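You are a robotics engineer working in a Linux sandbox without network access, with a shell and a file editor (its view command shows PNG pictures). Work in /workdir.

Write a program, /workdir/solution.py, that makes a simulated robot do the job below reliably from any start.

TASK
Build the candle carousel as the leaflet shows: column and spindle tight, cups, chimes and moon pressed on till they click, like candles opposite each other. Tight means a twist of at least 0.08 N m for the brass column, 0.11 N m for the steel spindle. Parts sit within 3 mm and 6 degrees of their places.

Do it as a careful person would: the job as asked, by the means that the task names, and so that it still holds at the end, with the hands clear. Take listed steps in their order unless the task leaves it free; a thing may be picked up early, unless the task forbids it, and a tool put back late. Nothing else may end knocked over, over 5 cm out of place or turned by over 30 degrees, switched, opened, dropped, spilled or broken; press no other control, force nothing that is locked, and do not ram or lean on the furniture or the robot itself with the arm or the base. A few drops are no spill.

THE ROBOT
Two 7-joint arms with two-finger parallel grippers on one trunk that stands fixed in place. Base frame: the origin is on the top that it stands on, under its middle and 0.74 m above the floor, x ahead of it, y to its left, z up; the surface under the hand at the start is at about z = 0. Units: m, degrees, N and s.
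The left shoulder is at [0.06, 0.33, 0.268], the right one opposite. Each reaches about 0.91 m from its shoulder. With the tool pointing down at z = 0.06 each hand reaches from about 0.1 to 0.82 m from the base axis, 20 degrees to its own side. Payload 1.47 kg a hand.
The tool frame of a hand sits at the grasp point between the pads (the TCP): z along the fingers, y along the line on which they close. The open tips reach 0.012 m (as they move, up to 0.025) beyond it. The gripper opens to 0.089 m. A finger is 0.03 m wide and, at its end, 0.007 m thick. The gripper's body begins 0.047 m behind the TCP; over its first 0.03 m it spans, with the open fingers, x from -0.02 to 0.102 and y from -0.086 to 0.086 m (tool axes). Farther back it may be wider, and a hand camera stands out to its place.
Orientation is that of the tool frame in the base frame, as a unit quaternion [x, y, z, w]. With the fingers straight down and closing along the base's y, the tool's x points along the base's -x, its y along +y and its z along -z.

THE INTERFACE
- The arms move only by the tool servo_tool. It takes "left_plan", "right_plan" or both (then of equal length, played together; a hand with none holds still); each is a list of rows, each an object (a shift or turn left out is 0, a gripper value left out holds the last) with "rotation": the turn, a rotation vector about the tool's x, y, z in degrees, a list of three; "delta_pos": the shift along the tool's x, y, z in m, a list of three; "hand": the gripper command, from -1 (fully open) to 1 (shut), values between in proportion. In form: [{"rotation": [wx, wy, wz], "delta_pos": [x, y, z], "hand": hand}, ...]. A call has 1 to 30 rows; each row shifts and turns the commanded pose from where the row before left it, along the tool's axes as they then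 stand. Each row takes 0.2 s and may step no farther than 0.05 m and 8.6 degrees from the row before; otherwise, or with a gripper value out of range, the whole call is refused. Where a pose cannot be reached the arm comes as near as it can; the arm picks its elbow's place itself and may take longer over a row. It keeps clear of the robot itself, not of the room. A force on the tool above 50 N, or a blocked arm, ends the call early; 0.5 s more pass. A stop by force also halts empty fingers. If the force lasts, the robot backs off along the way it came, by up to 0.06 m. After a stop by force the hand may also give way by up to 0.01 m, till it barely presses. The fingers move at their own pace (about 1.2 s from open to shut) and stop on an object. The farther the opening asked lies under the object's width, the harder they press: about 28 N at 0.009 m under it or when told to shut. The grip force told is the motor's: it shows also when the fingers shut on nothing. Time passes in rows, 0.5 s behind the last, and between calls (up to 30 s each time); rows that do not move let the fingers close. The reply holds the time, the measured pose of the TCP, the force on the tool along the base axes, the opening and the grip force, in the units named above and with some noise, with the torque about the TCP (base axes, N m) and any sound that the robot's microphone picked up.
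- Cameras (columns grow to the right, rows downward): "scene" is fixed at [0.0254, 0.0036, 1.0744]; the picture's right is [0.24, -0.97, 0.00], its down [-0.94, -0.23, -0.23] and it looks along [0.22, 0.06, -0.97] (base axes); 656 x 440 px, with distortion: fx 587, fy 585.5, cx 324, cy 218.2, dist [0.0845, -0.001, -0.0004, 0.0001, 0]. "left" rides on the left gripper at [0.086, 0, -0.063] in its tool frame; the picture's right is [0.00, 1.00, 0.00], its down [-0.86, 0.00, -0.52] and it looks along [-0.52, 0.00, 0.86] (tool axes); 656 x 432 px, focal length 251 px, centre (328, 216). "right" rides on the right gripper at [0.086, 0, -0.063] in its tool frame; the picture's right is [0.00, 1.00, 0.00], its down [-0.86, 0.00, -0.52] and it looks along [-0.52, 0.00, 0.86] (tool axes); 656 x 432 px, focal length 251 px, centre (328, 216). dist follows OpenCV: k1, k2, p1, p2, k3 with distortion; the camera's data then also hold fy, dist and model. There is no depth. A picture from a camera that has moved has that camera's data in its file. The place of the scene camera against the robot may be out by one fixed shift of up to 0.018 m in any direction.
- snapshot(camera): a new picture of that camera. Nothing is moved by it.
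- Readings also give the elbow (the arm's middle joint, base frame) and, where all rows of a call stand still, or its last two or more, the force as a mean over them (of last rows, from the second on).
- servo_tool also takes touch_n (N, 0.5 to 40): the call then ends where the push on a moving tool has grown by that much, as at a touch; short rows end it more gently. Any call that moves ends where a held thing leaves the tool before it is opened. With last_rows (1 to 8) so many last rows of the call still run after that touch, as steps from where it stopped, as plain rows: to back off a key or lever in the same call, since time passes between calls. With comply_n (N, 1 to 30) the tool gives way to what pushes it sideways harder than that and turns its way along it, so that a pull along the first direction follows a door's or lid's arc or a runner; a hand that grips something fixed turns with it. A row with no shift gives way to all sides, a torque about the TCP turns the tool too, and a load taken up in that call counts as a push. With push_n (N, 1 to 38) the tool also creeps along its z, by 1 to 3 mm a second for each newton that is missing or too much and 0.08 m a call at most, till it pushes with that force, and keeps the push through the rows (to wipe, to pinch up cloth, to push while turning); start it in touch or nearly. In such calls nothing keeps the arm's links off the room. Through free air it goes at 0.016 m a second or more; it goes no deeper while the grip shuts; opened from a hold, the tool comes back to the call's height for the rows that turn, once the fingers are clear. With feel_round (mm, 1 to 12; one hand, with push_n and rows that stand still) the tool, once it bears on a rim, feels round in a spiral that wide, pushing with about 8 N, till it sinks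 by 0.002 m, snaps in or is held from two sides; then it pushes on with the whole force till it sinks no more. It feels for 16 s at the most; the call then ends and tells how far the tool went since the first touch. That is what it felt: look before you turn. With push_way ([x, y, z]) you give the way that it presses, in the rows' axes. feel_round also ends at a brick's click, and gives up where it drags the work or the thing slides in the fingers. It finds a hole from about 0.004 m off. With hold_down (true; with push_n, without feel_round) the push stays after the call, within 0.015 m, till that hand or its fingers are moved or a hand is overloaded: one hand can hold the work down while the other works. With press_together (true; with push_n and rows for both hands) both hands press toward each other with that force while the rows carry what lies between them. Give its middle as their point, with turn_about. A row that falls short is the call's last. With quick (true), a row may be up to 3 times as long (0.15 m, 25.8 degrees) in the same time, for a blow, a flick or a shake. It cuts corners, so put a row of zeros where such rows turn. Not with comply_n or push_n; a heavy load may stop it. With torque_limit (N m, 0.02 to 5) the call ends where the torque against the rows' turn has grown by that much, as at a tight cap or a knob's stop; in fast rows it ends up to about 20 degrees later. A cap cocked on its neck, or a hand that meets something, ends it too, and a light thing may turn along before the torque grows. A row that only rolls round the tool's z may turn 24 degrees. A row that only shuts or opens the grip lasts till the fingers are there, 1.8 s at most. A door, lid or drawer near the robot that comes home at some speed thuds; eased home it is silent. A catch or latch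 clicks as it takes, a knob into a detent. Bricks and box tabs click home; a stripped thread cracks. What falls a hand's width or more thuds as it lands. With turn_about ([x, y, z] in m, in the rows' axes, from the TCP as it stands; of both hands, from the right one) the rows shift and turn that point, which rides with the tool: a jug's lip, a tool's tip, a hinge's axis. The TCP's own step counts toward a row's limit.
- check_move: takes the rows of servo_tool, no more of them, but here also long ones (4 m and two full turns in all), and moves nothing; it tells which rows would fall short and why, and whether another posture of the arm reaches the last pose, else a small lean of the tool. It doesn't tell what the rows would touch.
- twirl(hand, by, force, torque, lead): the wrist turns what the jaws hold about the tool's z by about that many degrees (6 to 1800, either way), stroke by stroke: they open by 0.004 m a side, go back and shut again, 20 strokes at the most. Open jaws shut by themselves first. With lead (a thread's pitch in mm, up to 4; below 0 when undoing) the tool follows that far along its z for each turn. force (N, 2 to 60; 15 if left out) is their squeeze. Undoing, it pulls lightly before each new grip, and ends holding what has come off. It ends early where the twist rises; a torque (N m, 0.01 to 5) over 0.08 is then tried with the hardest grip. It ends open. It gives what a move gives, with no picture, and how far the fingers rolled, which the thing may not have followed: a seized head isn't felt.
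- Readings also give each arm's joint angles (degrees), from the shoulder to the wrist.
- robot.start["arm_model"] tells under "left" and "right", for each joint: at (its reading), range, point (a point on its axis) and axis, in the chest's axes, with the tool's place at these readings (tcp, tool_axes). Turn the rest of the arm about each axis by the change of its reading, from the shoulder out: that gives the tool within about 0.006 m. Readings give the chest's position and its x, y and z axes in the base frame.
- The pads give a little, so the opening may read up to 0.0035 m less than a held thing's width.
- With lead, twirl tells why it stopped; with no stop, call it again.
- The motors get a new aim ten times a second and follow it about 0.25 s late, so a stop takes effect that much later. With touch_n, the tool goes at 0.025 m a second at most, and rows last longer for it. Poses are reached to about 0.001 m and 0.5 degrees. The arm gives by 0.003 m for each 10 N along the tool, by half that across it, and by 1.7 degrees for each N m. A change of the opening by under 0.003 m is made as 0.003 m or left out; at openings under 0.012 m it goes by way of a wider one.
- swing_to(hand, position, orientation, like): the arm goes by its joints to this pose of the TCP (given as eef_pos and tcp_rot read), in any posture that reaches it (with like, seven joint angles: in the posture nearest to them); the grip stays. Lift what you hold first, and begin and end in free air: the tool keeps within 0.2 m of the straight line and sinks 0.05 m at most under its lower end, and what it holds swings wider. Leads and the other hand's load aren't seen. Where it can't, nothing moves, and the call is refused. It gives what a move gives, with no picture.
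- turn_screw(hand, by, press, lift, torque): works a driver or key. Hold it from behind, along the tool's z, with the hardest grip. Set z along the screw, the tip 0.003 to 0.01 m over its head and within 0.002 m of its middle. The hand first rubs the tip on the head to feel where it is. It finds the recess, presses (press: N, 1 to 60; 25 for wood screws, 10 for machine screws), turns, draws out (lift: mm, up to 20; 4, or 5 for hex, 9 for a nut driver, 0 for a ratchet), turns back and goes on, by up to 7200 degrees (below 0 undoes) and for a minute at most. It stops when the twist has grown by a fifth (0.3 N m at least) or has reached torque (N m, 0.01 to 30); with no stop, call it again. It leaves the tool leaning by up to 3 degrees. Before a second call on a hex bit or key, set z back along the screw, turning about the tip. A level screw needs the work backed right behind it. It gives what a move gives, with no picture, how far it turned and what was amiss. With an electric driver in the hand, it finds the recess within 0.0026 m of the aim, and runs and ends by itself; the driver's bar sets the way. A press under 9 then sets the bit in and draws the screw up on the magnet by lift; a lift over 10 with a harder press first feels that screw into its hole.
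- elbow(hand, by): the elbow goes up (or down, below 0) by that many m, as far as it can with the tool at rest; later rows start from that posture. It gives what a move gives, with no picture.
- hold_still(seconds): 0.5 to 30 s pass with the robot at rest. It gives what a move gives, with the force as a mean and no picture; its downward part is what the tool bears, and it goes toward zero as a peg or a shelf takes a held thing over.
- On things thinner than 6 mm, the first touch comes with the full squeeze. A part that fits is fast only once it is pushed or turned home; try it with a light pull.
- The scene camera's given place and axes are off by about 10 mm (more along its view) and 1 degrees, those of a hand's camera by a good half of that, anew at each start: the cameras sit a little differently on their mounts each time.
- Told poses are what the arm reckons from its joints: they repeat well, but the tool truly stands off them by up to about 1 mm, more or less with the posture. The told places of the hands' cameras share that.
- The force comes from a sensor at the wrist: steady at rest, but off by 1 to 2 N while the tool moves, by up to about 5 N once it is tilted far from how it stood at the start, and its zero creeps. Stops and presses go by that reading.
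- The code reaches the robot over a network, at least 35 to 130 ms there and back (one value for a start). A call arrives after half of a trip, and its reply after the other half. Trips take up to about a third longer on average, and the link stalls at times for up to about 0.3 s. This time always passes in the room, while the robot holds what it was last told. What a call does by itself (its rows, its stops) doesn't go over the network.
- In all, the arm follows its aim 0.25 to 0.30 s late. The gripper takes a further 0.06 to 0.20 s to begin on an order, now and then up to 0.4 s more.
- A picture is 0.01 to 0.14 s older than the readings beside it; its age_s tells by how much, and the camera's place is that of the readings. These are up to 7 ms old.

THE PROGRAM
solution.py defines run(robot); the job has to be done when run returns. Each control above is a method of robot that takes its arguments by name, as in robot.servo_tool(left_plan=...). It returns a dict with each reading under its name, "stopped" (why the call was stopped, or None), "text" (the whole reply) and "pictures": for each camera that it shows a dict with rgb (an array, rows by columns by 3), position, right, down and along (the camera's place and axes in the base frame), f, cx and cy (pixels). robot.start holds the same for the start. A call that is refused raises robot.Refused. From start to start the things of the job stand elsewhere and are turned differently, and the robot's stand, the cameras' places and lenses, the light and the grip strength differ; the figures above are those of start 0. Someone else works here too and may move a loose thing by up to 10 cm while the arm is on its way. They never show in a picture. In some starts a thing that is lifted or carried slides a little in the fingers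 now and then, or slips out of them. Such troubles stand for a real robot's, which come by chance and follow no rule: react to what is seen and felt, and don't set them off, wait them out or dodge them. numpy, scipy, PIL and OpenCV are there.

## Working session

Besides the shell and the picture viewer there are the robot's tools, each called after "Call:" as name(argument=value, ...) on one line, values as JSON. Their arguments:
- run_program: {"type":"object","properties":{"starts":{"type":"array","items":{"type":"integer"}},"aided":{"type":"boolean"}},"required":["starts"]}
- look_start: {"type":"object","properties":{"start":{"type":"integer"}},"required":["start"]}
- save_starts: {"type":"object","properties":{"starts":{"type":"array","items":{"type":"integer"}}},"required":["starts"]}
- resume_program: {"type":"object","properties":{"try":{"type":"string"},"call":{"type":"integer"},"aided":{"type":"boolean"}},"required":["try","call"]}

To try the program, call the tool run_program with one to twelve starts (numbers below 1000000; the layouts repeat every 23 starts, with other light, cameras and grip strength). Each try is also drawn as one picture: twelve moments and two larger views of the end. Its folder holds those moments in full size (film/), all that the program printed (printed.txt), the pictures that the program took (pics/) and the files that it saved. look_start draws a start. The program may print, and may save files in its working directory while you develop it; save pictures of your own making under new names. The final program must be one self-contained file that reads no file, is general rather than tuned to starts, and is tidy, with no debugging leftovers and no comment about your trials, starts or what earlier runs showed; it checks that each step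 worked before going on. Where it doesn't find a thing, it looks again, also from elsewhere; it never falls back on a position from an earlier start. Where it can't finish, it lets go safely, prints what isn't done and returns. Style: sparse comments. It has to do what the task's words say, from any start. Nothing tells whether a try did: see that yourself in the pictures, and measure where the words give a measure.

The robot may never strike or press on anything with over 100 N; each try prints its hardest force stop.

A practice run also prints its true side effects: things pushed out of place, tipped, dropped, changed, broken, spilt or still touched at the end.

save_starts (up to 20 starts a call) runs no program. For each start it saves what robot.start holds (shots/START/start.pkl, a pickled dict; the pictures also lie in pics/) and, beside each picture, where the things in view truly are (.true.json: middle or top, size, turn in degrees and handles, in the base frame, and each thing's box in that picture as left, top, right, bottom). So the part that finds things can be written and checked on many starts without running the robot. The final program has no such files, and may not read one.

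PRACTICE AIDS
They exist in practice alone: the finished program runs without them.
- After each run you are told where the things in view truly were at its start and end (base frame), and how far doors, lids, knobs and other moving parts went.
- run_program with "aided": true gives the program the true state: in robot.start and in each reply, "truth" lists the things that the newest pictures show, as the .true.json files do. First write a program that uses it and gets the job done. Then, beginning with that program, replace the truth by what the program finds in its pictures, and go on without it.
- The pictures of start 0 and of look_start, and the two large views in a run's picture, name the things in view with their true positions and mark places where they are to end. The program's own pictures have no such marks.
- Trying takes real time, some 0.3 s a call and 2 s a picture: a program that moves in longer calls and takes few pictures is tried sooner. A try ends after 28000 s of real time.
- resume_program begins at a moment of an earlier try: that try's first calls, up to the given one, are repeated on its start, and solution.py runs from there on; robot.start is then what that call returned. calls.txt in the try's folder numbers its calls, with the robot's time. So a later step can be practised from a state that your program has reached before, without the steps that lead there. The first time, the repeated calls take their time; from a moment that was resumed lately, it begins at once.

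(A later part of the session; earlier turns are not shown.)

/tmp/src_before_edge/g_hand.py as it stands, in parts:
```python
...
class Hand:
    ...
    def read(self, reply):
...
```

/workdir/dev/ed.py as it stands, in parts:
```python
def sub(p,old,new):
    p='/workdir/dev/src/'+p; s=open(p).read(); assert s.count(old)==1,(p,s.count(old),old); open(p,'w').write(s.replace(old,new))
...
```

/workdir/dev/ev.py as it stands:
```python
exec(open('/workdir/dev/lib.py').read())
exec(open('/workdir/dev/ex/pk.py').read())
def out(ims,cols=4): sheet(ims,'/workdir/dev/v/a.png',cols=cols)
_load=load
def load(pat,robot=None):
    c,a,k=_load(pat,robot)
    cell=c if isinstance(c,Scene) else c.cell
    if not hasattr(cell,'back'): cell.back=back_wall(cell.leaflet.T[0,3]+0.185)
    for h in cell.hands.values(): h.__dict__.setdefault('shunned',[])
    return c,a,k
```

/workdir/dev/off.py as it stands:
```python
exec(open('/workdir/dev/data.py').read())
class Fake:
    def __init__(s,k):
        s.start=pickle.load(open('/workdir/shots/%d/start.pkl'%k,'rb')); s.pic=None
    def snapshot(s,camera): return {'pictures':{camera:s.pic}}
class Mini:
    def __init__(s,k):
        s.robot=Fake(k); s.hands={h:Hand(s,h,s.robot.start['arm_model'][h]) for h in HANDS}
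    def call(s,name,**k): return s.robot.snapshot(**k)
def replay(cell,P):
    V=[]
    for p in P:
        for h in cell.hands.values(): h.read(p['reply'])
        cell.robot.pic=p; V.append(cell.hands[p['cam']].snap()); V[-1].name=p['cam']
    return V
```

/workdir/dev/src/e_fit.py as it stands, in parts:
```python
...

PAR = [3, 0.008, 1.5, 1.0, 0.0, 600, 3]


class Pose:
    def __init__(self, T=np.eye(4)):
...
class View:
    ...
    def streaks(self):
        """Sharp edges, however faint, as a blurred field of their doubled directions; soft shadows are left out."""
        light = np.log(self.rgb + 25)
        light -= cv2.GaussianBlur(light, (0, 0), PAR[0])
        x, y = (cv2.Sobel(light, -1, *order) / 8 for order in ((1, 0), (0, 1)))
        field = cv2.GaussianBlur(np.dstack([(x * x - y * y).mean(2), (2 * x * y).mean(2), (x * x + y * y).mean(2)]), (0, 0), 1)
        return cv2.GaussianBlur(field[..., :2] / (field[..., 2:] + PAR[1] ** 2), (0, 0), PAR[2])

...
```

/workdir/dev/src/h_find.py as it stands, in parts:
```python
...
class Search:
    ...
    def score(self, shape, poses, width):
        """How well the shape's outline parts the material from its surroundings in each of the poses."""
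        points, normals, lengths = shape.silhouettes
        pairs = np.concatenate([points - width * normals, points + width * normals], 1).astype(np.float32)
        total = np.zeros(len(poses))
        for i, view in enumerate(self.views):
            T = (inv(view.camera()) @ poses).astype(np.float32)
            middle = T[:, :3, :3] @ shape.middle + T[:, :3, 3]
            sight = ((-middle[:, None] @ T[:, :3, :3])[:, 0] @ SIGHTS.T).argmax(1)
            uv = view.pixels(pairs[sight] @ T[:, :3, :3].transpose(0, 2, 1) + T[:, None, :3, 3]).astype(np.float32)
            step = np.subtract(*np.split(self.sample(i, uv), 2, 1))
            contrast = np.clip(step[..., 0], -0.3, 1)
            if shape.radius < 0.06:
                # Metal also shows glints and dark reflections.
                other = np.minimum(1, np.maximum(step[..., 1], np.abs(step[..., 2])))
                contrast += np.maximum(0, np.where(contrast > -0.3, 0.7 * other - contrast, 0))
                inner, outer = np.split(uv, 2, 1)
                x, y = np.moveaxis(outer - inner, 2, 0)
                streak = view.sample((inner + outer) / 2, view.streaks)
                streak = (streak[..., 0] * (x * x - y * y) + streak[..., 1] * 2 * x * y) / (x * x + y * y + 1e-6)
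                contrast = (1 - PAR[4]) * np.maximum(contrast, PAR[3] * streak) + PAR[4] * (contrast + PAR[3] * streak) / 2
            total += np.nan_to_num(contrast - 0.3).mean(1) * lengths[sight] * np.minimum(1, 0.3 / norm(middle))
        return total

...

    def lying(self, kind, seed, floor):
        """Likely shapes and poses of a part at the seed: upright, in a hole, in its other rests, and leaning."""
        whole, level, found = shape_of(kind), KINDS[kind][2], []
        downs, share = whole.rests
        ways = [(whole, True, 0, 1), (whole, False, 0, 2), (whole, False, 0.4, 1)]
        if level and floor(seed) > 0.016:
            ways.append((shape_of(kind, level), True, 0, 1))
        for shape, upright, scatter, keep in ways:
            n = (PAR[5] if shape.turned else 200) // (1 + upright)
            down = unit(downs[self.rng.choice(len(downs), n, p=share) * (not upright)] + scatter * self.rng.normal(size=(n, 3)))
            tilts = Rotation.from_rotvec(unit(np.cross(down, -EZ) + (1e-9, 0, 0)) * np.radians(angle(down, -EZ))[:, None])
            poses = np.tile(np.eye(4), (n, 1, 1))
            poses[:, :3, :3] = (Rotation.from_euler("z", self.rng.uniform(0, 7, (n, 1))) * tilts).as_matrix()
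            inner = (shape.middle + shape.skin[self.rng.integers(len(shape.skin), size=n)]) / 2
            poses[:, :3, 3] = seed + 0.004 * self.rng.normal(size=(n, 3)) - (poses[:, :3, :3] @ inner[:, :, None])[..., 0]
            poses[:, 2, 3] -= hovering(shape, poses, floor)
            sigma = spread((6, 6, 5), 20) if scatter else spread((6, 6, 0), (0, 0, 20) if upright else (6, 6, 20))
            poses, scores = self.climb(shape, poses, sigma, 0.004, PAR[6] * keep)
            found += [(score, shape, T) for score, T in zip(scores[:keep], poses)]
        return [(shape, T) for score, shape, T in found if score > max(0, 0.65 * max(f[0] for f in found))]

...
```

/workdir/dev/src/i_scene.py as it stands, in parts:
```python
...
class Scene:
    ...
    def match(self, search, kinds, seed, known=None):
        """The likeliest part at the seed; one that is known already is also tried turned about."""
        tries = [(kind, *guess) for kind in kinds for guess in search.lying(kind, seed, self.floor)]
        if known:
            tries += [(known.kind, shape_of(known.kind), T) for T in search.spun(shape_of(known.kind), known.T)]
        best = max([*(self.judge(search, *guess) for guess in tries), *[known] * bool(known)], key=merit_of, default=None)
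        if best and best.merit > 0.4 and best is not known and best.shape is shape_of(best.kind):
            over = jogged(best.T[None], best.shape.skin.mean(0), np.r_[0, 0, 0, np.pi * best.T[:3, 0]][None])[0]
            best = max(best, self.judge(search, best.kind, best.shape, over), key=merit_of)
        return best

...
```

```bash
cd /workdir; cat dev/src/f_space.py dev/src/k_plan.py dev/src/j_grasp.py
```

```text
# ---------------------------------------------------------------- keeping clear

GRIPPER_MARGIN = np.array([0.6, 0.6, 1, 1, 2, 2, 2, 2, 2, 2, 5, 5, 6, 6, 6]) * MM
TOOL_BALLS = np.array([(0, 0, -0.11, 0.056), (0, 0.055, -0.06, 0.035), (0, -0.055, -0.06, 0.035), (0, 0, -0.01, 0.05),
                       (0.092, 0, -0.088, 0.026)])
FAR, ROOMY = 0.05, 0.014

Way = collections.namedtuple("Way", "cost poses postures")


class Space:
    """What one hand has to keep clear of, with the other arm as it is or in a posture to come.

    The methods give the room to spare, up to FAR.
    """

    def __init__(self, hand, skip=(), extra=(), other_q=None, other_opening=None):
        cell, other = hand.cell, hand.other
        self.hand, self.arm = hand, hand.arm
        other_q = other.q if other_q is None else other_q
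        gripper = Body(gripper_shape(round((other_opening or other.opening) / MM)), other.arm.pose(other_q)[0])
        fixtures = [*cell.fixtures, *extra]
        self.points = np.vstack([b.skin() for b in (*cell.parts, *fixtures, gripper) if b not in skip and b is not hand.held])
        self.tree = cKDTree(self.points[np.unique(np.floor(self.points / 0.008) @ (1, 1e3, 1e6), return_index=True)[1]])
        self.balls = np.vstack([other.arm.balls(other_q)[0], self.arm.shoulder - np.outer(np.arange(7) * 0.04, EZ)])
        self.radii, self.unreachable = np.r_[BALL_RADIUS, [0.05] * 7], []
        self.planes = np.vstack([b.shape.planes @ inv(b.T) for b in fixtures])
        starts = np.cumsum([0] + [len(b.shape.planes) for b in fixtures])
        self.first = np.concatenate([b.shape.first + start for b, start in zip(fixtures, starts)])

    def over_fixtures(self, points):
        return outside(self.planes, self.first, points).min(-1)

    def around(self, shape, T, margin):
        back = inv(T)
        local = apply(back, self.points)
        local = local[((local > shape.corners.min(0) - FAR / 2) & (local < shape.corners.max(0) + FAR / 2)).all(1)]
        corner_margin = np.repeat(np.broadcast_to(margin, len(shape.pieces)), [len(p) for p in shape.pieces])
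        return min((shape.depth(local) - margin).min(initial=FAR / 2),
                   (shape.depth(apply(back, self.balls)).min(1) - self.radii).min() - 0.012,
                   (self.over_fixtures(apply(T, shape.corners)) - corner_margin).min())

    def tool(self, T, opening, load=None):
        """load is a body in the tool's frame."""
        spare = self.around(gripper_shape(round(opening / MM)), T, GRIPPER_MARGIN)
        return spare if load is None or spare < 0 else min(spare, self.around(load.shape, T @ load.T, 0.5 * MM))

    def sweep(self, poses, opening, load=None, enough=0.0):
        spare = self.tool(poses[0], opening, load)
        for A, B in zip(poses, poses[1:]):
            for T in steps(A, B, 0.008, 5):
                if spare < enough:
                    return spare
                spare = min(spare, self.tool(T, opening, load))
        return spare

    def links(self, q):
        balls = self.arm.balls(q)
        moving, radius = balls[:, BALL_LINK > 1], BALL_RADIUS[BALL_LINK > 1]
        gaps = [np.minimum(self.tree.query(moving, distance_upper_bound=0.12)[0], self.over_fixtures(moving)) - radius - 0.01,
                (norm(moving[:, :, None] - self.balls[:-7]) - BALL_RADIUS).min(2) - radius - 0.015]
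        T = self.arm.pose(q)
        tool = TOOL_BALLS[:, :3] @ T[:, :3, :3].transpose(0, 2, 1) + T[:, None, :3, 3]
        for far_end, radii, last_link in ((tool, TOOL_BALLS[:, 3], 4), (balls[:, 26:], BALL_RADIUS[26:], 2)):
            near_end = BALL_LINK <= last_link
            gaps.append((norm(far_end[:, :, None] - balls[:, None, near_end]) - BALL_RADIUS[near_end]).min(2) - radii)
        return np.hstack(gaps).min(1).clip(max=FAR)

    def at_least(self, poses, opening, load):
        """A quick lower bound on the tool's room in many poses."""
        pieces = gripper_shape(round(opening / MM)).pieces + ([load.skin()] if load else [])
        centres = np.array([(piece.min(0) + piece.max(0)) / 2 for piece in pieces])
        radii = np.array([norm(piece - centre).max() for piece, centre in zip(pieces, centres)])
        balls = centres @ poses[:, :3, :3].transpose(0, 2, 1) + poses[:, None, :3, 3]
        gaps = np.minimum(self.tree.query(balls, distance_upper_bound=0.14)[0], self.over_fixtures(balls))
        gaps = np.minimum(gaps, (norm(balls[:, :, None] - self.balls) - self.radii).min(2))
        return (gaps - radii).min(1) - 0.012

    def swing(self, a, b, opening, load):
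        """Whether the joints can go straight from a to b; near either end it may be as tight as that end is."""
        coarse = self.arm.pose(np.linspace(a, b, 9))
        length = norm(np.diff(coarse[:, :3, 3], axis=0)).sum() + 0.002 * np.abs(b - a).max()
        path = np.linspace(a, b, int(length / 0.014) + 2)
        links, poses = self.links(path), self.arm.pose(path)
        if (links < np.minimum(0.004, min(links[0], links[-1]) - 0.002)).any():
            return False
        gone, bound = np.linspace(0, length, len(path)), self.at_least(poses, opening, load)
        ends = [ROOMY if bound[i] > ROOMY else self.tool(poses[i], opening, load) for i in (0, -1)]
        needed = np.minimum(ROOMY, np.minimum(ends[0] + 0.1 * gone, ends[1] + 0.1 * gone[::-1]) - 0.002)
        return all(self.tool(poses[i], opening, load) >= needed[i] for i in np.argsort(bound) if bound[i] < needed[i])

    def route(self, goals, opening, load, effort):
        """Postures that lead to one of the goals: trees grow from both ends until they meet."""
        rng, arm = self.hand.cell.rng, self.arm

        def free(a, b):
            return self.swing(a, b, opening, load)

        def sprout(q, first):
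            T = arm.pose(q)[0]
            by = (0.07 * EZ, -0.08 * T[:3, 2], 0.16 * EZ)[first] if first < 3 else rng.normal((0, 0, 0.03), 0.06)
            new, reached = arm.solve(moved(T, by), q[None])
            if not reached[0] or first > 2 and rng.random() < 0.5:
                home = (0, -40, 0, 125, 0, 80, q[6]) - q
                new = q[None] + rng.random() * (0.6 * home + rng.normal(size=7) * (35, 20, 25, 25, 40, 30, 70))
            T = arm.pose(new)[0]
            tame = first < 3 or arm.room(new[0]) > 12 and T[2, 3] < 0.58 and T[2, 2] < 0.3 and abs(new[0, 2]) < 100
            if tame and arm.room(new[0]) > 5 and self.links(new)[0] > 0.006 and self.tool(T, opening, load) > ROOMY:
                return new[0] if free(q, new[0]) else None
            return None

        def shortened(route):
            ahead = next(i for i in range(len(route) - 1, 0, -1) if i == 1 or free(route[0], route[i]))
            return [route[ahead]] + (shortened(route[ahead:]) if ahead < len(route) - 1 else [])

        for goal in goals:
            if free(self.hand.q, goal):
                return [goal]
        trees = [[self.hand.q]], [[goal] for goal in goals]
        for earlier in self.hand.trail[:-6:-1]:
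            if not free(trees[0][-1][-1], earlier):
                break
            trees[0].append([*trees[0][-1], earlier])
            for goal in goals:
                if free(earlier, goal):
                    return shortened([*trees[0][-1], goal])
        for number in range(effort):
            mine, theirs = trees[number % 2], trees[1 - number % 2]
            branch = mine[0 if number < 6 else rng.integers(len(mine))]
            if (new := sprout(branch[-1], number // 2)) is not None:
                mine.append([*branch, new])
                for other in sorted(theirs, key=lambda other: norm(other[-1] - new))[:3]:
                    if free(new, other[-1]):
                        route = [*branch, new, *other[::-1]]
                        return shortened(route[::-1] if number % 2 else route)
        return None

    def way(self, poses, opening, load=None, above=0.0, margin=0.003):
        """How the tool can come down on the first pose from a safe height and follow the others, if it can."""
        if any(np.abs(T - poses[0])[:3].max(0) @ (1, 1, 1, 10) < 0.4 for T in self.unreachable):
            return None
        bottom = apply(poses[0], gripper_shape(round(opening / MM)).corners)[:, 2].min()
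        if load:
            bottom = min(bottom, apply(poses[0] @ load.T, load.shape.corners)[:, 2].min())
        high = moved(poses[0], max(0, max(above, self.hand.cell.level()) + 0.008 - bottom) * EZ)
        if self.sweep([poses[0], high], opening, load, margin) < margin:
            return None
        postures, cost = self.tracks(self.arm.postures(high, self.hand.q), [high, *poses])
        if not len(postures):
            self.unreachable.append(poses[0])
            return None
        return Way(cost.min(), [high, *poses], postures[np.argsort(cost)])

    def tracks(self, postures, poses):
        """Those of the postures from which the arm can follow the poses, and their costs."""
        paths = self.arm.follow(postures, poses)
        paths = paths[~np.isnan(paths).any((1, 2))]
        for shunned in self.hand.shunned:
            paths = paths[np.abs(paths - shunned)[..., :6].max(2).min(1) > 12]
        spare = self.links(paths.reshape(-1, 7)).reshape(paths.shape[:2]).min(1)
        cost = self.arm.awkwardness(paths.reshape(-1, 7)).reshape(paths.shape[:2]).max(1)
        cost += np.abs(paths[:, 0] - self.hand.q).max(1) / 200 + np.maximum(0, 0.03 - spare) / 0.02
        return paths[spare > 0.004, 0], cost[spare > 0.004]


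# ---------------------------------------------------------------- choosing grasps, seats and viewpoints

PARKED = np.array([-4.0, -49, 4, 144, 3, 85, 148])


def picks(hand, part, grasps, usable):
    """The usable grasps that the hand can take on the part as it lies: cost, grasp, way and length of the run-in."""
    cell, space, options = hand.cell, Space(hand, skip=[part]), []
    resting = moved(part.T, np.clip(-hovering(part.shape, part.T[None], cell.floor)[0], 0, 0.002) * EZ)
    for grasp in grasps:
        tool = resting @ grasp.T
        if tool[2, 2] < -0.35 and (spare := space.tool(tool, grasp.width)) > 0:
            if (spare := min(spare, space.tool(tool, grasp.wide))) > 0:
                cost = grasp.cost + 2 * (1 + tool[2, 2]) + cramped(spare) / 2 + cell.luck()
                options.append((cost + abs(wrapped(yaw_of(tool @ inv(hand.T)))) / 360, grasp, tool))
    for cost, grasp, tool in (option for option in ranked(options) if usable(option[1])):
        hang = apply(tool, gripper_shape(round(grasp.width / MM)).corners)[:, 2].min() - part.skin()[:, 2].min()
        for run in (0.03, 0.1):
            start = tool @ shift(0, 0, -run)
            if space.sweep([tool, start], grasp.wide) > 0:
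                poses = [start, tool, moved(tool, 0.06 * EZ)]
                if way := space.way(poses, grasp.wide, above=cell.level() + max(0, hang), margin=0.001):
                    yield cost + way.cost, grasp, way, run
                    break


def drags(hand, part):
    """Where the shut fingertips can bear on the part to draw it into the open: cost, pose, shift and way."""
    cell, space, skin, shut = hand.cell, Space(hand, skip=[part]), part.skin(), gripper_shape(0)
    shifts = circle(0.05, 0, n=16)
    shifts = [by for by in shifts if min(space.around(part.shape, moved(part.T, s * by + 0.004 * EZ), 0) for s in (0.2, 0.6, 1)) > 0]
    options = []
    for point, yaw, lean, aside in itertools.product(part.skin(60), range(0, 360, 15), (0, 20, 35, 45), (-0.005, 0.005)):
        attitude = pointing(yaw, lean)
        tool = moved(attitude, point - apply(attitude, (0.015 if lean else 2.4 * aside, aside, tip_of(0))))
        if shut.depth(apply(inv(tool), skin)).min() > -MM and (spare := space.tool(tool, 0)) > 0:
            options.append((100 * (point[2] - skin[:, 2].min()) + lean / 40 + cramped(spare) + cell.luck(), tool))
    shifts.sort(key=lambda by: -cell.openness(skin + by, part).mean())
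    for cost, tool in ranked(options):
        for by in shifts[:4]:
            end = moved(tool, by)
            if space.sweep([tool, end, moved(end, 0.08 * EZ)], 0) > 0 and (way := space.way([tool, end], 0, margin=-MM)):
                yield cost + way.cost, tool, by, way
                break


def seatings(hand, part, grasp, grip, other_q=None):
    """The seats on which the hand can set the part in this grip: cost, host, seat and way."""
    cell, joint = hand.cell, JOINTS[part.kind]
    space, others, options = Space(hand, [part], (), other_q), cell.solids(part), []
    weights = sum(vane.seat[:2, 0] for vane in cell.fitted("vane"))
    for (host, spot), yaw in itertools.product(cell.seats(part.kind), range(0, 360, joint.yaw)):
        seat = spot @ turn(EZ, yaw)
        tool = host.T @ seat @ inv(grip)
        spare = space.tool(tool, grasp.loose)
        if spare > -0.001 and (spare := min(spare, space.tool(tool, grasp.width))) > -0.001:
            eye = apply(tool, hand.camera[:3, 3]) + 0.02 * EZ
            mouth = apply(host.T @ seat, circle(0.007, joint.clear * MM + 0.003, n=8))
            cost = cramped(spare) + 2 * hidden(eye, mouth, [o for o in others if o is not host]).mean()
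            cost += abs(wrapped(yaw_of(tool @ inv(hand.T)))) / 720
            options.append((cost + (norm(weights + seat[:2, 0]) if part.kind == "vane" else 0), host, seat, tool))
    for cost, host, seat, tool in ranked(options):
        hover = moved(tool, (joint.clear + 6) * MM * EZ)
        if way := space.way([hover, tool], grasp.loose, Body(shape_of(part.kind), grip), cell.top() + 0.008, -0.001):
            yield cost + way.cost, host, seat, way


def fitting_costs(hand, part):
    """A function that gives the cost of fitting the part from a hold, with the other hand parked; inf if it can't be."""
    costs = {}

    def cost(hold):
        if hold.family not in costs:
            costs[hold.family] = (cheapest(seatings(hand, part, hold, inv(hold.T), PARKED), 2) or [np.inf])[0]
        return costs[hold.family]

    return cost


def takeovers(kind, grasp, grip, fitting):
    """The holds that this grip leaves free for the other hand, with their costs."""
    shut, wide = (Body(gripper_shape(round(opening / MM)), inv(grip)) for opening in (grasp.width, grasp.wide))
    for hold in holds_of(kind):
        spare = np.inf if fitting(hold) < np.inf else 0
        for back, fingers in ((0, shut), (0, wide), (0.02, shut), (0.05, shut)):
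            if spare > 0.0025:
                spare = min(spare, clearance(Body(gripper_shape(round(hold.wide / MM)), hold.T @ shift(0, 0, -back)), fingers))
        if spare > 0.0025:
            yield hold.cost + cramped(spare) + fitting(hold), hold


def meetings(giver, part, grasp, grip, fitting):
    """Where the other hand can take the part over in a hold: cost, hold, the giver's pose and its way."""
    taker, load, space = giver.other, Body(shape_of(part.kind), grip), Space(giver, skip=[part])
    for cost, hold in ranked(takeovers(part.kind, grasp, grip, fitting))[:4]:
        mine, theirs = inv(grip)[:3, 2], hold.T[:3, 2]
        across = unit(theirs - mine) * giver.side
        up = unit(np.cross(across, np.cross(-mine - theirs + 1e-3 * hold.T[:3, 0], across)))
        level = frame(np.array([np.cross(across, up), across, up]))
        places = [(z / 0.1 + abs(y - 0.17 * giver.side) / 0.3 + (abs(yaw) + abs(pitch) + abs(roll)) / 70,
                   moved(turn(EZ, yaw) @ turn(EY, pitch) @ turn(EX, roll) @ level @ shift(*-hold.centre), (x, y, z)))
                  for x in (0.3, 0.38) for y in (-0.2, 0, 0.2) for z in (0.14, 0.19, 0.26, 0.34)
                  for yaw in (0, -35, 35) for pitch in (0, -35, 35) for roll in (0, -20, 20)]
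        tries = 0
        for extra, T in ranked(places):
            tool, start = T @ inv(grip), T @ hold.T @ shift(0, 0, -0.05)
            if tries > 25 or min(space.tool(tool, grasp.wide, load), space.tool(start, hold.wide)) < 0.015:
                continue
            tries += 1
            way = space.way([tool, tool @ shift(0, 0, -0.05)], grasp.wide, load)
            if way and apart(way.poses[0], tool)[0] < 0.03:
                posture = giver.arm.follow(way.postures[:1], way.poses[:2])[0, -1]
                theirs = Space(taker, [part], (), posture, grasp.width).way([start, T @ hold.T], hold.wide, margin=0.001)
                if theirs:
                    yield cost + extra + way.cost + theirs.cost, hold, tool, way._replace(postures=way.postures[:1])
                    tries += 8


def viewpoints(hand, points, distance, heading, leans, unlike, subjects):
    """Poses from which the hand's camera sees the points, from another side than the eyes in unlike; with their ways."""
    space, middle, options = Space(hand), points.mean(0), []
    others = [*hand.cell.solids(*subjects), *hand.cell.room[1:], hand.other.gripper(),
              Body(Balls(hand.other.arm.balls(hand.other.q)[0], BALL_RADIUS))]
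    for yaw, (number, lean) in itertools.product(range(0, 360, 20), enumerate(leans)):
        eye = apply(hand.facing(middle, distance, pointing(heading + yaw, lean)), hand.camera[:3, 3])
        cost = 5 * hidden(eye, points, others).mean() + abs(wrapped(yaw)) / 120 + 0.25 * number
        cost += sum(max(0, 55 - angle(eye - middle, other - middle)) / 12 for other in unlike)
        options += [(cost + 3 * (far - 1), hand.facing(middle, distance * far, pointing(heading + yaw, lean)))
                    for far in (1, 1.2, 1.5)]
    for cost, T in ranked(options):
        if space.tool(T, hand.opening) > 0.018 and (way := space.way([T], hand.opening, margin=0.014)) and way.cost < 3.5:
            yield T, way


# ---------------------------------------------------------------- how parts are held and joined (sizes in mm)

# A part goes on its host at a level, at a radius and at one of the bearings, turned by any multiple of yaw.
# It first meets the host at the height clear over its seat, and has entered once it is lower than mouth.
Joint = collections.namedtuple("Joint", "host level radius bearings yaw clear mouth click torque", defaults=(False, 0))
JOINTS = {
    "column": Joint("base", 14, 0, [0], 30, 10.6, 6.5, torque=0.08),
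    "bar": Joint("column", 75, 0, [1.5], 90, 23.5, 10),  # Tightening the spindle drags it back by about that much.
    "spindle": Joint("column", 88.8, 0, [0], 30, 9.7, 7.6, torque=0.11),
    "chime": Joint("bar", 7.2, 41, [0, 180], 15, 11, 7, click=True),
    "cup": Joint("base", 14, 58, [45, 135, 225, 315], 15, 9.5, 6, click=True),
    "purple candle": Joint("cup", 13, 0, [0], 15, 14.5, 11),
    "white candle": Joint("cup", 13, 0, [0], 15, 14.5, 11),
    "hub": Joint("spindle", 54.7, 0, [0], 30, 17.7, 13),
    "vane": Joint("hub", 20.7, 18.8, [0, 72, 144, 216, 288], 360, 12.5, 10),
    "moon": Joint("hub", 21.7, 0, [0], 20, 11.6, 7, click=True),
}
HUB_PIVOT = np.array([0, 0, 0.0177])

# Where the fingers can close on a part: the middle, the axis (r for any radius), the width, and how far past
# the middle the tips may reach.
PINCHES = {
    "column": [((0, 0, z), "r", 17.7, (2, 5)) for z in (12, 28, 55)],
    "bar": [((0, 0, 6.7), "z", 13.5, (2, 6)), ((0, 0, 9), "y", 17.6, (0, 5)),
            *(((x, 0, 3.4), axis, width, (0, 2.4)) for x in (-24, 24) for axis, width in (("y", 11.2), ("z", 6.7))),
            *(((x, 0, 3.4), "y", 11.2, (0, 2.4)) for x in (-42, 42))],
    "spindle": [((0, 0, z), "r", 16.1, (2, 5)) for z in (8, 25)],
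    "chime": [((0, 0, 22), "r", 12.3, (2, 4.5)), ((0, 0, 2), "r", 33.5, (1, 5))],
    "cup": [((0, 0, z), "r", width, (2, 4.5)) for z, width in ((21, 19.2), (5.5, 16.9), (12, 32))],
    "candle": [((0, 0, z), "r", 12.8, (2, 4.5)) for z in (20, 45, 75)],
    "hub": [((0, 0, 28), "r", 6, (2, 4.5)), ((0, 0, 5), "r", 51.8, (2, 6))],
    "vane": [*(((x, 0, 6.75), "blade", 1.4, (-8, -4, 1)) for x in (42, 56)), ((8, 0, 6.5), "z", 13, (0, 2)),
             ((0, 0, -8.5), "x", 5.6, (1, 4)), ((0, 0, -8.5), "y", 5.8, (1, 4)), ((5.2, 0, 11), "x", 15.8, (1.8,)),
             ((5, 0, 7), "y", 5.8, (1, 4))],
    "moon": [((0, 0, 7), "r", 13.7, (2, 4.5)), ((-7, 0, 33), "y", 3.5, (0, 6))],
}

# The grasps in which a part can be fitted: middle, axis and width, the tool's lean, offset and depth, and a cost.
HOLDS = {
    "column": [((0, 0, 62), "r", 17.7, 0, 0, 11, 0)],
    "bar": [*(((0, 0, 7.5), "y", 17.6, lean, offset, depth, cost) for lean, offset, depth, cost in
              ((0, 0, 5.5, 0), (0, 9, 5.5, 0.3), (0, -9, 5.5, 0.3), (20, -4, 2, 0.6), (-20, 4, 2, 0.6))),
            *(((x, 0, 4), "y", 11.2, 0, 0, 2.8, 1) for x in (27, -27))],
    "spindle": [((0, 0, 29), "r", 16.1, 0, 0, 11, 0)],
    "chime": [((0, 0, 22), "r", 12.3, 0, 0, 5.6, 0)],
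    "cup": [((0, 0, 21), "r", 19.2, 0, 5, 6.9, 0), ((0, 0, 21), "r", 19.2, 0, 9, 6.9, 0.7)],
    "candle": [((0, 0, 83), "r", 12.8, 0, 0, 11, 0)],
    "hub": [((0, 0, 28), "r", 6, 0, 0, 5.4, 0)],
    "vane": [((5, 0, 9), "y", 5.8, 30, -9.6, 4.4, 0), ((5, 0, 9), "y", 5.8, -27, 2.9, 1.7, 0),
             *(((5.2, 0, 11), "x", 15.8, -28, offset, 1.8, 2) for offset in (0, 9, -9))],
    "moon": [((-7, 0, 30), "y", 3.5, 0, 7, 13.4, 0)],
}
CLOSING = {"x": [turn(EZ, 90)], "y": [np.eye(4)], "z": [turn(EX, 90)], "blade": [turn(EX, 118)],
           "r": [turn(EZ, a) for a in range(0, 360, 15)]}


class Grasp:
    """The tool in a part's frame; grasps of one family differ only by a turn about the part's axis."""

    def __init__(self, centre, attitude, width, offset, depth, flip, cost, family=None):
        self.centre, self.width, self.cost, self.family = np.array(centre) * MM, width * MM, cost, family
        self.wide, self.loose = max(self.width + 0.01, 0.014), max(self.width + 0.008, 0.0135)
        place = shift(offset * MM, 0, tip_of(self.width) - depth * MM)
        self.T = shift(*self.centre) @ attitude @ place @ np.diag([flip, flip, 1, 1]) @ DOWN

    def fits(self, shape):
        """Whether the fingers can come in and close without meeting the rest of the part."""
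        local = apply(inv(self.T), shape.skin)
        shut, wide = gripper_shape(round(self.width / MM + 2)), gripper_shape(round(self.wide / MM))
        return shut.depth(local).min() > 0 and min(wide.depth(local + back * EZ).min() for back in (0, 0.02)) > MM

    def doubt(self, mm, degrees):
        """A held part can slide along the pads and turn between them, and hardly otherwise."""
        return doubt((mm, 0.25, mm), (0.7, degrees, 0.7), frame(self.T[:3, :3], self.centre))


@functools.cache
def holds_of(kind):
    return [Grasp(centre, closing @ turn(EY, lean), width, offset, depth, flip, cost, (number, flip))
            for number, (centre, axis, width, lean, offset, depth, cost) in enumerate(HOLDS[kind.split()[-1]])
            for closing in CLOSING[axis] for flip in (1, -1)]


def pinches_of(part):
    """All grasps from above on the part as it lies."""
    up, grasps = part.T[2, :3], []
    level = np.degrees(np.arctan2(up[1], up[0]))
    for centre, axis, width, depths in PINCHES[part.kind.split()[-1]]:
        spins = range(0, 180, 30) if abs(up[2]) > 0.85 else (0, -20, 20)
        for closing in [turn(EZ, level + spin) for spin in spins] if axis == "r" else CLOSING[axis]:
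            for attitude in (closing @ turn(EY, lean) for lean in range(0, 360, 15)):
                if up @ attitude[:3, 2] > 0.55:
                    grasps += [Grasp(centre, attitude, width, offset, depth, flip, abs(offset) / 40 + (max(depths) - depth) / 10)
                               for offset in (-11, 0, 11) for depth in depths for flip in (1, -1)]
    return grasps


def clearance(a, b):
    """The room between two bodies."""
    return min(one.shape.depth(apply(inv(one.T), two.skin())).min() for one, two in ((a, b), (b, a)))


def cramped(spare, enough=0.005):
    return 2 * max(0, 1 - spare / enough)


def cheapest(options, tries):
    """The cheapest of the first few options, each of which begins with its cost."""
    return min(itertools.islice(options, tries), key=lambda option: option[0], default=None)


def ranked(options):
    return sorted(options, key=lambda option: option[0])
```

```bash
cd /workdir; cat dev/src/c_parts.py; cat dev/mock.py; grep -n "^def \|^class " dev/src/a_geo.py dev/src/b_shape.py dev/src/d_kin.py
```

```text
# ---------------------------------------------------------------- the parts and the gripper (sizes in mm)

def base_plan():
    pins = [rod(2.6, 13, 22.6, x=58 * np.cos(a), y=58 * np.sin(a), n=12) for a in np.radians([45, 135, 225, 315])]
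    rings = [(circle(r, 14, n=64), EZ, tone) for r, tone in ((72.3, 1), (70, -1), (19.8, 1), (17.5, -1))]
    return [lathe((77.8, 2.5), (77.8, 9.6), (72.5, 14), n=96), rod(2.9, 13, 24.6, n=12), *pins], rings, 0, 2


def bar_plan():
    pins = [rod(2.4, 6, 17.7, x=x, n=10) for x in (-41, 41)]
    holes = [(circle(4, 13.5, n=16), EZ, 0), (circle(4, 0, n=16), -EZ, 0)]
    return [block((-48.3, 48.3), (-5.6, 5.6), (0, 6.7)), rod(8.8, 0, 13.5), *pins], holes


def hub_plan():
    turns = [turn(EZ, 72 * k) for k in range(5)]
    sockets = [apply(T, block((12.9, 24.7), (-5.9, 5.9), (5, 19.2))) for T in turns]
    mouths = [(apply(T, square(3.15, 19.2, 18.8)), EZ, -1) for T in turns]
    return [rod(25.9, 3.6, 6.6, n=48), rod(9.1, 0, 21.7), rod(2.5, 20, 33.3, n=12), *sockets], mouths


def vane_plan():
    outline = ((12.5, 5.2), (54.3, 15.5), (60.6, 14.8), (65.9, 10.3), (71, 3.2))
    blade = [(x, side * half, z) for x, half in outline for side in (-1, 1) for z in (-0.6, 0.6)]
    return [block((-2.7, 2.7), (-2.9, 2.9), (-13.8, 1)), block((-2.7, 13.1), (-2.9, 2.9), (0, 13)),
            apply(shift(0, 0, 6.75) @ turn(EX, 28), blade)], ()


def moon_plan():
    outer, inner = np.radians(np.linspace(52, 310, 13)), np.radians(np.linspace(76.5, 285.5, 13))
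    outer = np.c_[2.2 + 13.8 * np.cos(outer), 30.9 + 13.8 * np.sin(outer)]
    inner = np.c_[8.1 + 11.1 * np.cos(inner), 31 + 11.1 * np.sin(inner)]
    crescent = [[(x, y, z) for x, z in (*outer[k:k + 2], *inner[k:k + 2]) for y in (-1.73, 1.73)] for k in range(12)]
    return [rod(6.83, 0, 15.6), *crescent], [bore()]


def bore(r=3.0):
    return circle(r, 0, n=12), -EZ, -1


def plan_of(name):
    """The convex pieces, the marks, the tone and the sample spacing."""
    return {
        "base": base_plan, "bar": bar_plan, "hub": hub_plan, "vane": vane_plan, "moon": moon_plan,
        "column": lambda: ([rod(8.85, 0, 74.5), rod(3.85, 74, 87.5, n=16), lathe((2.7, 86), (2.7, 97.5), (1.7, 98.5), n=16)],
                           [bore()]),
        "spindle": lambda: ([lathe((7.85, 0), (7.95, 39), (2.9, 51)), lathe((1.9, 50), (1.9, 69.8), (0.9, 71.7), n=12)],
                            [bore()]),
        "chime": lambda: ([lathe((16.75, 0), (16.75, 1), (15.85, 5), (12.8, 10.5), (6.8, 15.4), n=32), rod(5.9, 14, 27.7)],
                          [bore(), (circle(6, 0), -EZ, 1)]),
        "cup": lambda: ([rod(8.45, 0, 12), rod(16, 11.4, 13, n=32), rod(9.8, 12, 27.5)],
                        [bore(), (circle(7.2, 27.5, n=24), EZ, 0)]),
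        "candle": lambda: ([lathe((6.4, 0), (6.4, 93.7), (2.3, 99.3))], (), 0, 1.6),
        "board": lambda: ([block((-145, 145), (-120, 120), (17.5, 18))], (), 1, 5),
        "leaflet": lambda: ([np.vstack([block((x, x + 1), (-210.5, 210.5), (z,)) for x, z in ((0, 0.5), (146, 258))])],
                            (), 1, 7),
        "finger": lambda: ([np.vstack([block((-15.1, 15.1), (0.15, 7), (-37, -1.3)), block((-13.9, 13.9), (0.15, 7), (-0.1,))]),
                            block((-7.4, 7.4), (6, 13.7), (-37, -10.5))], (), -1),
    }[name]()


@functools.cache
def shape_of(kind, above=-99):
    """The shape of a thing, or what shows of it above a level when it stands in a hole."""
    pieces, *rest = plan_of(kind.split()[-1])
    return Shape([np.maximum(piece, (-999, -999, above)) for piece in pieces], *rest)


# Each kind of part: what it may look like, how many there are, and its level at the top of a board's hole.
KINDS = {"hub": ("brass", 1, None), "cup": ("brass", 4, None), "column": ("brass", 1, 10), "moon": ("brass", 1, None),
         "chime": ("copper", 2, None), "purple candle": ("purple", 2, 14), "bar": ("black", 1, None),
         "vane": ("pale", 5, -1.5), "white candle": ("pale", 2, 14), "spindle": ("dull pale", 1, 10)}


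def knuckle_angle(opening):
    return np.arccos((opening / 2 - 0.009) / 0.055) - np.arctan2(42.04, 35.46)


def tip_of(opening):
    """How far the finger tips reach beyond the TCP."""
    a = knuckle_angle(opening)
    return 0.012 + 0.03546 * np.sin(a) + 0.04204 * (np.cos(a) - 1)


@functools.cache
def gripper_shape(millimetres, camera=True):
    """Two pads, two backings, then the links, the body, the camera and the wrist."""
    h, tip = millimetres / 2, tip_of(millimetres * MM) / MM
    knee = apply(turn(EX, np.degrees(knuckle_angle(millimetres * MM))), (0, 45, 18))[1:] + (35, -91)

    def link(half, r, *joints):
        return np.vstack([circle(r, x, y, z, n=8)[:, [2, 0, 1]] for y, z in joints for x in (-half, half)])

    finger = [block((-15.2, 15.2), (h, h + 7), (tip - 40, tip)), block((-7.5, 7.5), (h + 6, h + 14), (tip - 42, tip - 10)),
              link(15, 8, (20, -76), (h + 11, tip - 46)), link(9, 9, (h + 11, tip - 46), (h + 26, tip - 61)),
              link(9, 9, (35, -91), knee, (h + 26, tip - 61))]
    body = [np.vstack([block((-22, 28), (-44, 44), (-47,)), block((-24, 30), (-53, 53), (-70,)),
                       lathe((38, -100), (38, -150), n=12), block((-24, 24), (-53, 53), (-120,))]),
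            block((-58, -30), (-18, 18), (-128, -83)), block((76, 108), (-16, 16), (-104, -68)),
            np.vstack([block((30,), (-14, 14), (-132, -112)), block((95,), (-14, 14), (-108, -88))]),
            rod(40, -280, -150, n=8)]
    return Solid([p * (1, side, 1) for p in finger for side in (1, -1)] + body[:5 if camera else 2])
exec(open('/workdir/dev/lib.py').read())
class Refused(Exception): pass
class Bot:
    Refused=Refused
    def __init__(s,k):
        s.start=pickle.load(open('/workdir/shots/%d/start.pkl'%k,'rb')); s.t=0; s.n=0
        s.arm={h:Arm(s.start['arm_model'][h],shift(*s.start['chest position'])) for h in HANDS}
        s.q={h:np.array(s.start[h+'_joint angles'],float) for h in HANDS}; s.o={h:WIDE for h in HANDS}; s.aim={h:s.arm[h].pose(s.q[h])[0] for h in HANDS}; s.width=0
    def reply(s):
        r={'stopped':None}; s.n+=1
        for h in HANDS:
            T=s.arm[h].pose(s.q[h])[0]
            r.update({h+'_joint angles':s.q[h],h+'_opening':s.o[h],h+'_tcp_rot':Rotation.from_matrix(T[:3,:3]).as_quat(),h+'_eef_pos':T[:3,3],h+'_moment':np.zeros(3),h+'_contact_force':np.zeros(3)})
        return r
    def swing_to(s,hand,position,like,orientation):
        s.t+=0.8+np.abs(s.q[hand]-like).max()/45; s.q[hand]=np.array(like); s.aim[hand]=s.arm[hand].pose(s.q[hand])[0]; return s.reply()
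    def snapshot(s,camera): s.t+=0.8; return s.reply()
    def servo_tool(s,left_plan=None,right_plan=None,**k):
        h='left' if left_plan else 'right'; s.t+=0.5
        for row in left_plan or right_plan:
            s.t+=0.2
            if 'hand' in row: s.o[h]=max((1-row['hand'])/2*WIDE,s.width if row['hand']==1 else 0); s.t+=1
            s.aim[h]=s.aim[h]@twist(np.r_[row.get('delta_pos',[0,0,0]),np.radians(row.get('rotation',[0,0,0]))])
            q,ok=s.arm[h].solve(s.aim[h],s.q[h][None]); s.q[h]=q[0]
            if not ok[0] or s.arm[h].room(q[0])<0: print('   !! unreachable',h,q[0])
        return s.reply()
class V:
    def __init__(s,h): s.e=apply(h.T,h.camera[:3,3]); s.error=Pose(); s.screens=[]
    def eye(s): return s.e
def _snap(h): h.cell.call('snapshot',camera=h.name); return V(h)
Hand.snap=_snap
fit=lambda *a,**k:None
rating=lambda *a,**k:(0.8,1)
_close=Hand.close_on
def close_on(h,part,g): h.cell.robot.width=g.width; _close(h,part,g)
Hand.close_on=close_on
VERB=len(sys.argv)>2
class M(Cell):
    def survey(s):
        parts,boards,leaf,wall=pickle.load(open('/workdir/dev/v/det%d.pkl'%s.k,'rb'))
        if VERB or 1:
            n=[len(list(s.scan(h,SURVEY,0.27))) for h in (s.hands['right'],s.hands['left'])]; s.out=['survey%s'%n]
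        s.wall=side_wall(wall-0.012); s.leaflet=easel(leaf,213); s.back=back_wall(leaf[0,3]+0.185); s.clutter=[]
        s.boards=[Body(Solid([block((-145, 145), (-120, 120), (0, 18))], 12),T) for T in boards]
        s.parts=[Part(k,T) for k,T in parts]; s.base=s.parts[0]
        if s.k==13: s.parts=[p for p in s.parts if p.T[1,3]>-0.5]
        for kind in s.missing():
            if kind=='spindle': s.parts.append(Part(kind,moved(s.loose('column')[0].T,(0.065,0,0))))
            elif kind=='vane': s.parts.append(Part(kind,upright((0.018,-0.204,0.003),40)@turn(EX,90)))
            else: s.parts.append(Part(kind,upright((0.407,0.434,0.004) if s.k==16 else (0.465,0.216,0.004))))
    def inspect(s,part):
        views=s.look_round(part.skin(24),0.12+part.shape.radius,2,[part])
        if len(views)<2: s.out.append('views%d'%len(views))
        return part,views
    def look(s,hand,*a,**k):
        v=super().look(hand,*a,**k)
        if v is None and s.base: s.out.append('nolook(%s)'%hand.name[0])
        return v
    def hand_over(s,g):
        super().hand_over(g); s.out.append('HO%s'%(g.other.held.T[:3,3]*100).round().astype(int))
        if VERB: print('   handover',g.other.held.T[:3,3],g.grasp.centre,g.other.grasp.family)
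        return g.other
    def insert(s,hand,host,seat,offsets):
        hand.line(host.T@seat@inv(hand.grip)); sp=Space(hand,[hand.held]).tool(hand.T,hand.grasp.loose)
        s.out.append('%s/%s'%(hand.held.kind[:3],hand.name[0])+(str(hand.grasp.family[0]) if hand.held.kind in('vane','bar') else '')+('(%.1f)'%(sp*1000) if sp<0.001 else ''))
        if VERB: print(hand.held.kind,hand.name,hand.grasp.family,'q',hand.q.round(),'spare %.1f'%(sp*1000),'t %.0f cpu %.0f'%(s.robot.t,time.process_time()))
        return True
    def bites(s,hand,axis):
        hand.zero=np.array([0,0,5.]); return super().bites(hand,axis)
    def screw(s,hand,part,axis):
        hand.roll(hand.free_roll(-1)); a=hand.free_roll(1); s.out.append('roll%.0f'%a); hand.roll(a)
    def drag(s,hand,part,tool,by,way):
        super().drag(hand,part,tool,by,way); part.T=moved(part.T,by); s.out.append('DRAG(%s %s tilt %.0f)'%(hand.name[0],(by*1000).round(),tilt_of(tool@inv(DOWN))))
    def set_down(s,hand):
        p=hand.held; super().set_down(hand); p.T=moved(p.T,-hovering(p.shape,p.T[None],s.floor)[0]*EZ); s.out.append('DOWN(%s tilt %.0f)'%((p.middle()*100).round(),tilt_of(p.T)))
for k in eval(sys.argv[1]):
    c=M(Bot(k)); c.k=k; t=time.process_time()
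    try: c.build()
    except Trouble as e: print('GAVE UP',e)
    print(k,' '.join(c.out),'| t %.0f calls %d cpu %.0f'%(c.robot.t,c.robot.n,time.process_time()-t))
dev/src/a_geo.py:21:def unit(v):
dev/src/a_geo.py:26:def norm(v):
dev/src/a_geo.py:30:def frame(rot=None, pos=(0, 0, 0)):
dev/src/a_geo.py:38:def shift(x=0.0, y=0.0, z=0.0):
dev/src/a_geo.py:42:def turn(axis, degrees):
dev/src/a_geo.py:46:def twist(v):
dev/src/a_geo.py:50:def untwist(T):
dev/src/a_geo.py:54:def inv(T):
dev/src/a_geo.py:58:def apply(T, points):
dev/src/a_geo.py:62:def moved(T, by):
dev/src/a_geo.py:66:def angle(a, b):
dev/src/a_geo.py:70:def apart(A, B):
dev/src/a_geo.py:76:def yaw_of(T):
dev/src/a_geo.py:80:def tilt_of(T):
dev/src/a_geo.py:84:def upright(pos, yaw=0.0):
dev/src/a_geo.py:88:def aligning(a, b):
dev/src/a_geo.py:96:def between(A, B, s):
dev/src/a_geo.py:101:def steps(A, B, length, degrees):
dev/src/a_geo.py:107:def alike(A, B):
dev/src/a_geo.py:112:def wrapped(degrees):
dev/src/a_geo.py:116:def cross_matrix(w):
dev/src/a_geo.py:123:def pointing(yaw, lean=0.0, roll=0.0):
dev/src/b_shape.py:5:def circle(r, z, x=0.0, y=0.0, n=32):
dev/src/b_shape.py:10:def lathe(*profile, x=0.0, y=0.0, n=24):
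dev/src/b_shape.py:14:def rod(r, z0, z1, **where):
dev/src/b_shape.py:18:def block(xs, ys, zs):
dev/src/b_shape.py:22:def square(half, z, x=0.0):
dev/src/b_shape.py:26:def along(a, b, spacing):
dev/src/b_shape.py:31:def sphere(n):
dev/src/b_shape.py:39:def outside(planes, first, points):
dev/src/b_shape.py:46:class Solid:
dev/src/b_shape.py:82:class Balls:
dev/src/b_shape.py:94:class Shape(Solid):
dev/src/d_kin.py:22:class Arm:
```

```bash
cd /workdir; python3 - <<'E'
exec(open('/workdir/dev/ed.py').read())
sub('e_fit','PAR = [3, 0.008, 1.5, 1.0, 0.0, 600, 3]\n\n\n','')
sub('e_fit','(0, 0), PAR[0])','(0, 0), 3)')
sub('e_fit','PAR[1] ** 2), (0, 0), PAR[2])','0.008 ** 2), (0, 0), 1.5)')
sub('h_find','contrast = (1 - PAR[4]) * np.maximum(contrast, PAR[3] * streak) + PAR[4] * (contrast + PAR[3] * streak) / 2','contrast = np.maximum(contrast, streak)')
sub('h_find','def lying(self, kind, seed, floor):','def lying(self, kind, seed, floor, effort):')
sub('h_find','(PAR[5] if shape.turned else 200) // (1 + upright)','(600 if shape.turned else 200) * effort ** 2 // (1 + upright)')
sub('h_find','PAR[6] * keep)','3 * effort * keep)')
sub('i_scene','search.lying(kind, seed, self.floor)]','search.lying(kind, seed, self.floor, 2 if known else 1)]')
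E
cat dev/ed.py; cat dev/t_det.py; cat dev/t_close.py; cat dev/lib.py | head -30
```

```text
def sub(p,old,new):
    p='/workdir/dev/src/'+p; s=open(p).read(); assert s.count(old)==1,(p,s.count(old),old); open(p,'w').write(s.replace(old,new))
def span(p,a,b,new):
    p='/workdir/dev/src/'+p; s=open(p).read(); assert s.count(a)==1,(p,s.count(a),a); i=s.index(a); j=s.index(b,i) if b else len(s); open(p,'w').write(s[:i]+new+s[j:])
exec(open('/workdir/dev/off.py').read())
NAME={'bell bar':'bar','rotor hub':'hub','rotor vane':'vane','candle cup':'cup','brass column':'column','steel spindle':'spindle','copper chime':'chime','purple spell candle':'purple candle','white spell candle':'white candle','carousel base':'base'}
def compare(parts,T):
    out=[]; used=set()
    for t in T:
        kind=NAME.get(t['name'],'moon'); c=[p for p in parts if p.kind==kind]
        p=min(c,key=lambda p:norm(p.middle()-t['centre']),default=None)
        if p is None or norm(p.middle()-t['centre'])>0.02: out.append('MISS %s %s'%(kind,np.array(t['centre'])*1000)); continue
        used.add(p); d=(apply(p.T,shape_of(kind).middle)-t['centre'])*1000
        if norm(d)>(3 if kind!='vane' else 5) or abs(tilt_of(p.T)-t['tilt'])>6: out.append('%s d%s tilt %.0f/%d m%.2f'%(kind,d.round(1),tilt_of(p.T),t['tilt'],getattr(p,'merit',0)))
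    out+=['extra %s %s tilt %.0f m%.2f'%(p.kind,(p.middle()*1000).round(),tilt_of(p.T),p.merit) for p in parts if p not in used and not (p.kind in('moon','chime','column','spindle') and p.merit>0.6)]
    return out
if __name__=='__main__':
  for k in eval(sys.argv[1]):
    c=Mini(k); P,T=survey(k); V=replay(c,P); t=time.process_time(); s=Scene()
    for h in HANDS: c.hands[h].calibrate([v for v in V if v.name==h][0])
    ok=s.locate_fixtures(V); s.locate_wall(V); t1=time.process_time()
    s.identify(V); print(k,ok,'base',(s.base.T[:2,3]-T[0]['centre'][:2])*1000,'t %.1f'%(time.process_time()-t1),'missing',s.missing(),'|'.join(compare(s.parts,T)),'minmerit',sorted((round(float(p.merit),2),p.kind) for p in s.parts[1:])[:2])
    pickle.dump(([(p.kind,p.T) for p in s.parts],[b.T for b in s.boards],s.leaflet.T,s.wall.T[1,3]+0.012),open('/workdir/dev/v/det%d.pkl'%k,'wb'))
# close-view matching benchmark: cases = (file, kind, views, true T)
exec(open('/workdir/dev/ev.py').read())
def cases():
    for f in sorted(glob.glob('/workdir/runs/0[23]*_start*/ev/*_pick.pkl')):
        if f<'/workdir/runs/028': continue
        c,a,k=load(f); p=a[1]
        if p.kind=='vane' and tilt_of(p.T)>8:
            c.parts.remove(p); yield f[14:36],c,p.kind,a[2],p.T
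    for s,n,at in ((1,814,(374.9,-201.8,20.6,-21.9)),(1,839,(497,-394.8,2.6,155.8)),(1,1038,(369.7,-199.1,21.3,-129)),(14,1076,(378.4,186,18.9,-166.2))):
        f='/workdir/runs/028_start%d/ev/%04d_identify.pkl'%(s,n); c,a,k=load(f); se=c.searching(a[0],'pale')
        Ts=[shift(*np.array(at[:3])*MM)@turn(EZ,at[3]+d)@aligning(np.array((-0.19,-0.98,0)),-EZ) for d in (-11,0,11)]+[shift(*np.array(at[:3])*MM)@turn(EZ,at[3]+d)@aligning(np.array((-0.19,0.98,0)),-EZ) for d in (-11,0,11)]
        yield f[14:36],c,'vane',a[0],max((c.judge(se,'vane',shape_of('vane'),T) for T in Ts),key=merit_of).T
def same(kind,A,B):
    s=shape_of(kind).skin[::10]; return norm(apply(A,s)-apply(B,s)).max()<0.005
def bench(C,verbose=False):
  tot=0;n=0;t0=time.process_time();bad=0
  for name,c,kind,views,T in C:
    for v in views: v.__dict__.pop('streaks',None)
    se=c.searching(views,'pale'); seed=apply(T,shape_of(kind).middle)
    res=[c.match(se,[kind],seed+np.random.default_rng(i).normal(size=3)*(0.008,0.008,0)) for i in range(4)]
    res=[r for r in res if r]
    true=c.judge(se,kind,shape_of(kind),T); ok=[same(kind,r.T,true.T) for r in res]; tot+=sum(ok); n+=4; bad+=sum(r.merit>0.45 for r,o in zip(res,ok) if not o)
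    if verbose: print(name,pr(true.T),'true %.2f'%true.merit,'found',sum(ok),'wrong',*['%.2f'%r.merit for r,o in zip(res,ok) if not o])
  return '%d/%d bad %d cpu %.0f'%(tot,n,bad,time.process_time()-t0)
if __name__=='__main__':
  C=list(cases()); P0=list(PAR)
  for ch in eval(sys.argv[1]):
    PAR[:]=P0
    for i,v in ch.items(): PAR[i]=v
    print(ch,bench(C,len(sys.argv)>2),flush=True)
import glob,pickle,sys,time,json
for _f in sorted(glob.glob('/workdir/dev/src/*.py')): exec(compile(open(_f).read(),_f,'exec'))
sys.path.insert(0,'/workdir/dev')
from sheet import sheet
np.set_printoptions(precision=2,suppress=True,linewidth=200)
def draw(view,bodies,centre=None,half=60,scale=4,others=(),gamma=1.0,rot=True):
    c=view.project(apply(bodies[0].T,bodies[0].shape.middle)) if centre is None else np.array(centre,float)
    half=np.broadcast_to(half,2)
    o=np.round(c-half); M=np.array([[scale,0,-o[0]*scale],[0,scale,-o[1]*scale]],float)
    im=cv2.warpAffine(view.rgb[:,:,::-1].copy(),M,(int(2*half[0]*scale),int(2*half[1]*scale)),flags=cv2.INTER_CUBIC)
    im=(255*np.clip(im/255,0,1)**gamma).astype(np.uint8)
    for b in bodies:
        idx,outer=view.contour(b,list(others)+list(bodies),500)
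        if len(idx)==0: continue
        _,uv,n=view.lines(b,idx)
        for p,k in zip((uv-o)*scale,outer>0.5):
            if scale>2: cv2.circle(im,(int(p[0]*8),int(p[1]*8)),8,(255,0,0) if k else (0,160,0),-1,cv2.LINE_AA,3)
            elif 0<=p[0]<im.shape[1]-1 and 0<=p[1]<im.shape[0]-1: im[int(p[1]+.5),int(p[0]+.5)]=(255,0,0) if k else (0,200,0)
    return cv2.rotate(im,cv2.ROTATE_180) if rot else imTraceback (most recent call last):
  File "<stdin>", line 2, in <module>
  File "<string>", line 2, in sub
FileNotFoundError: [Errno 2] No such file or directory: '/workdir/dev/src/e_fit'
```

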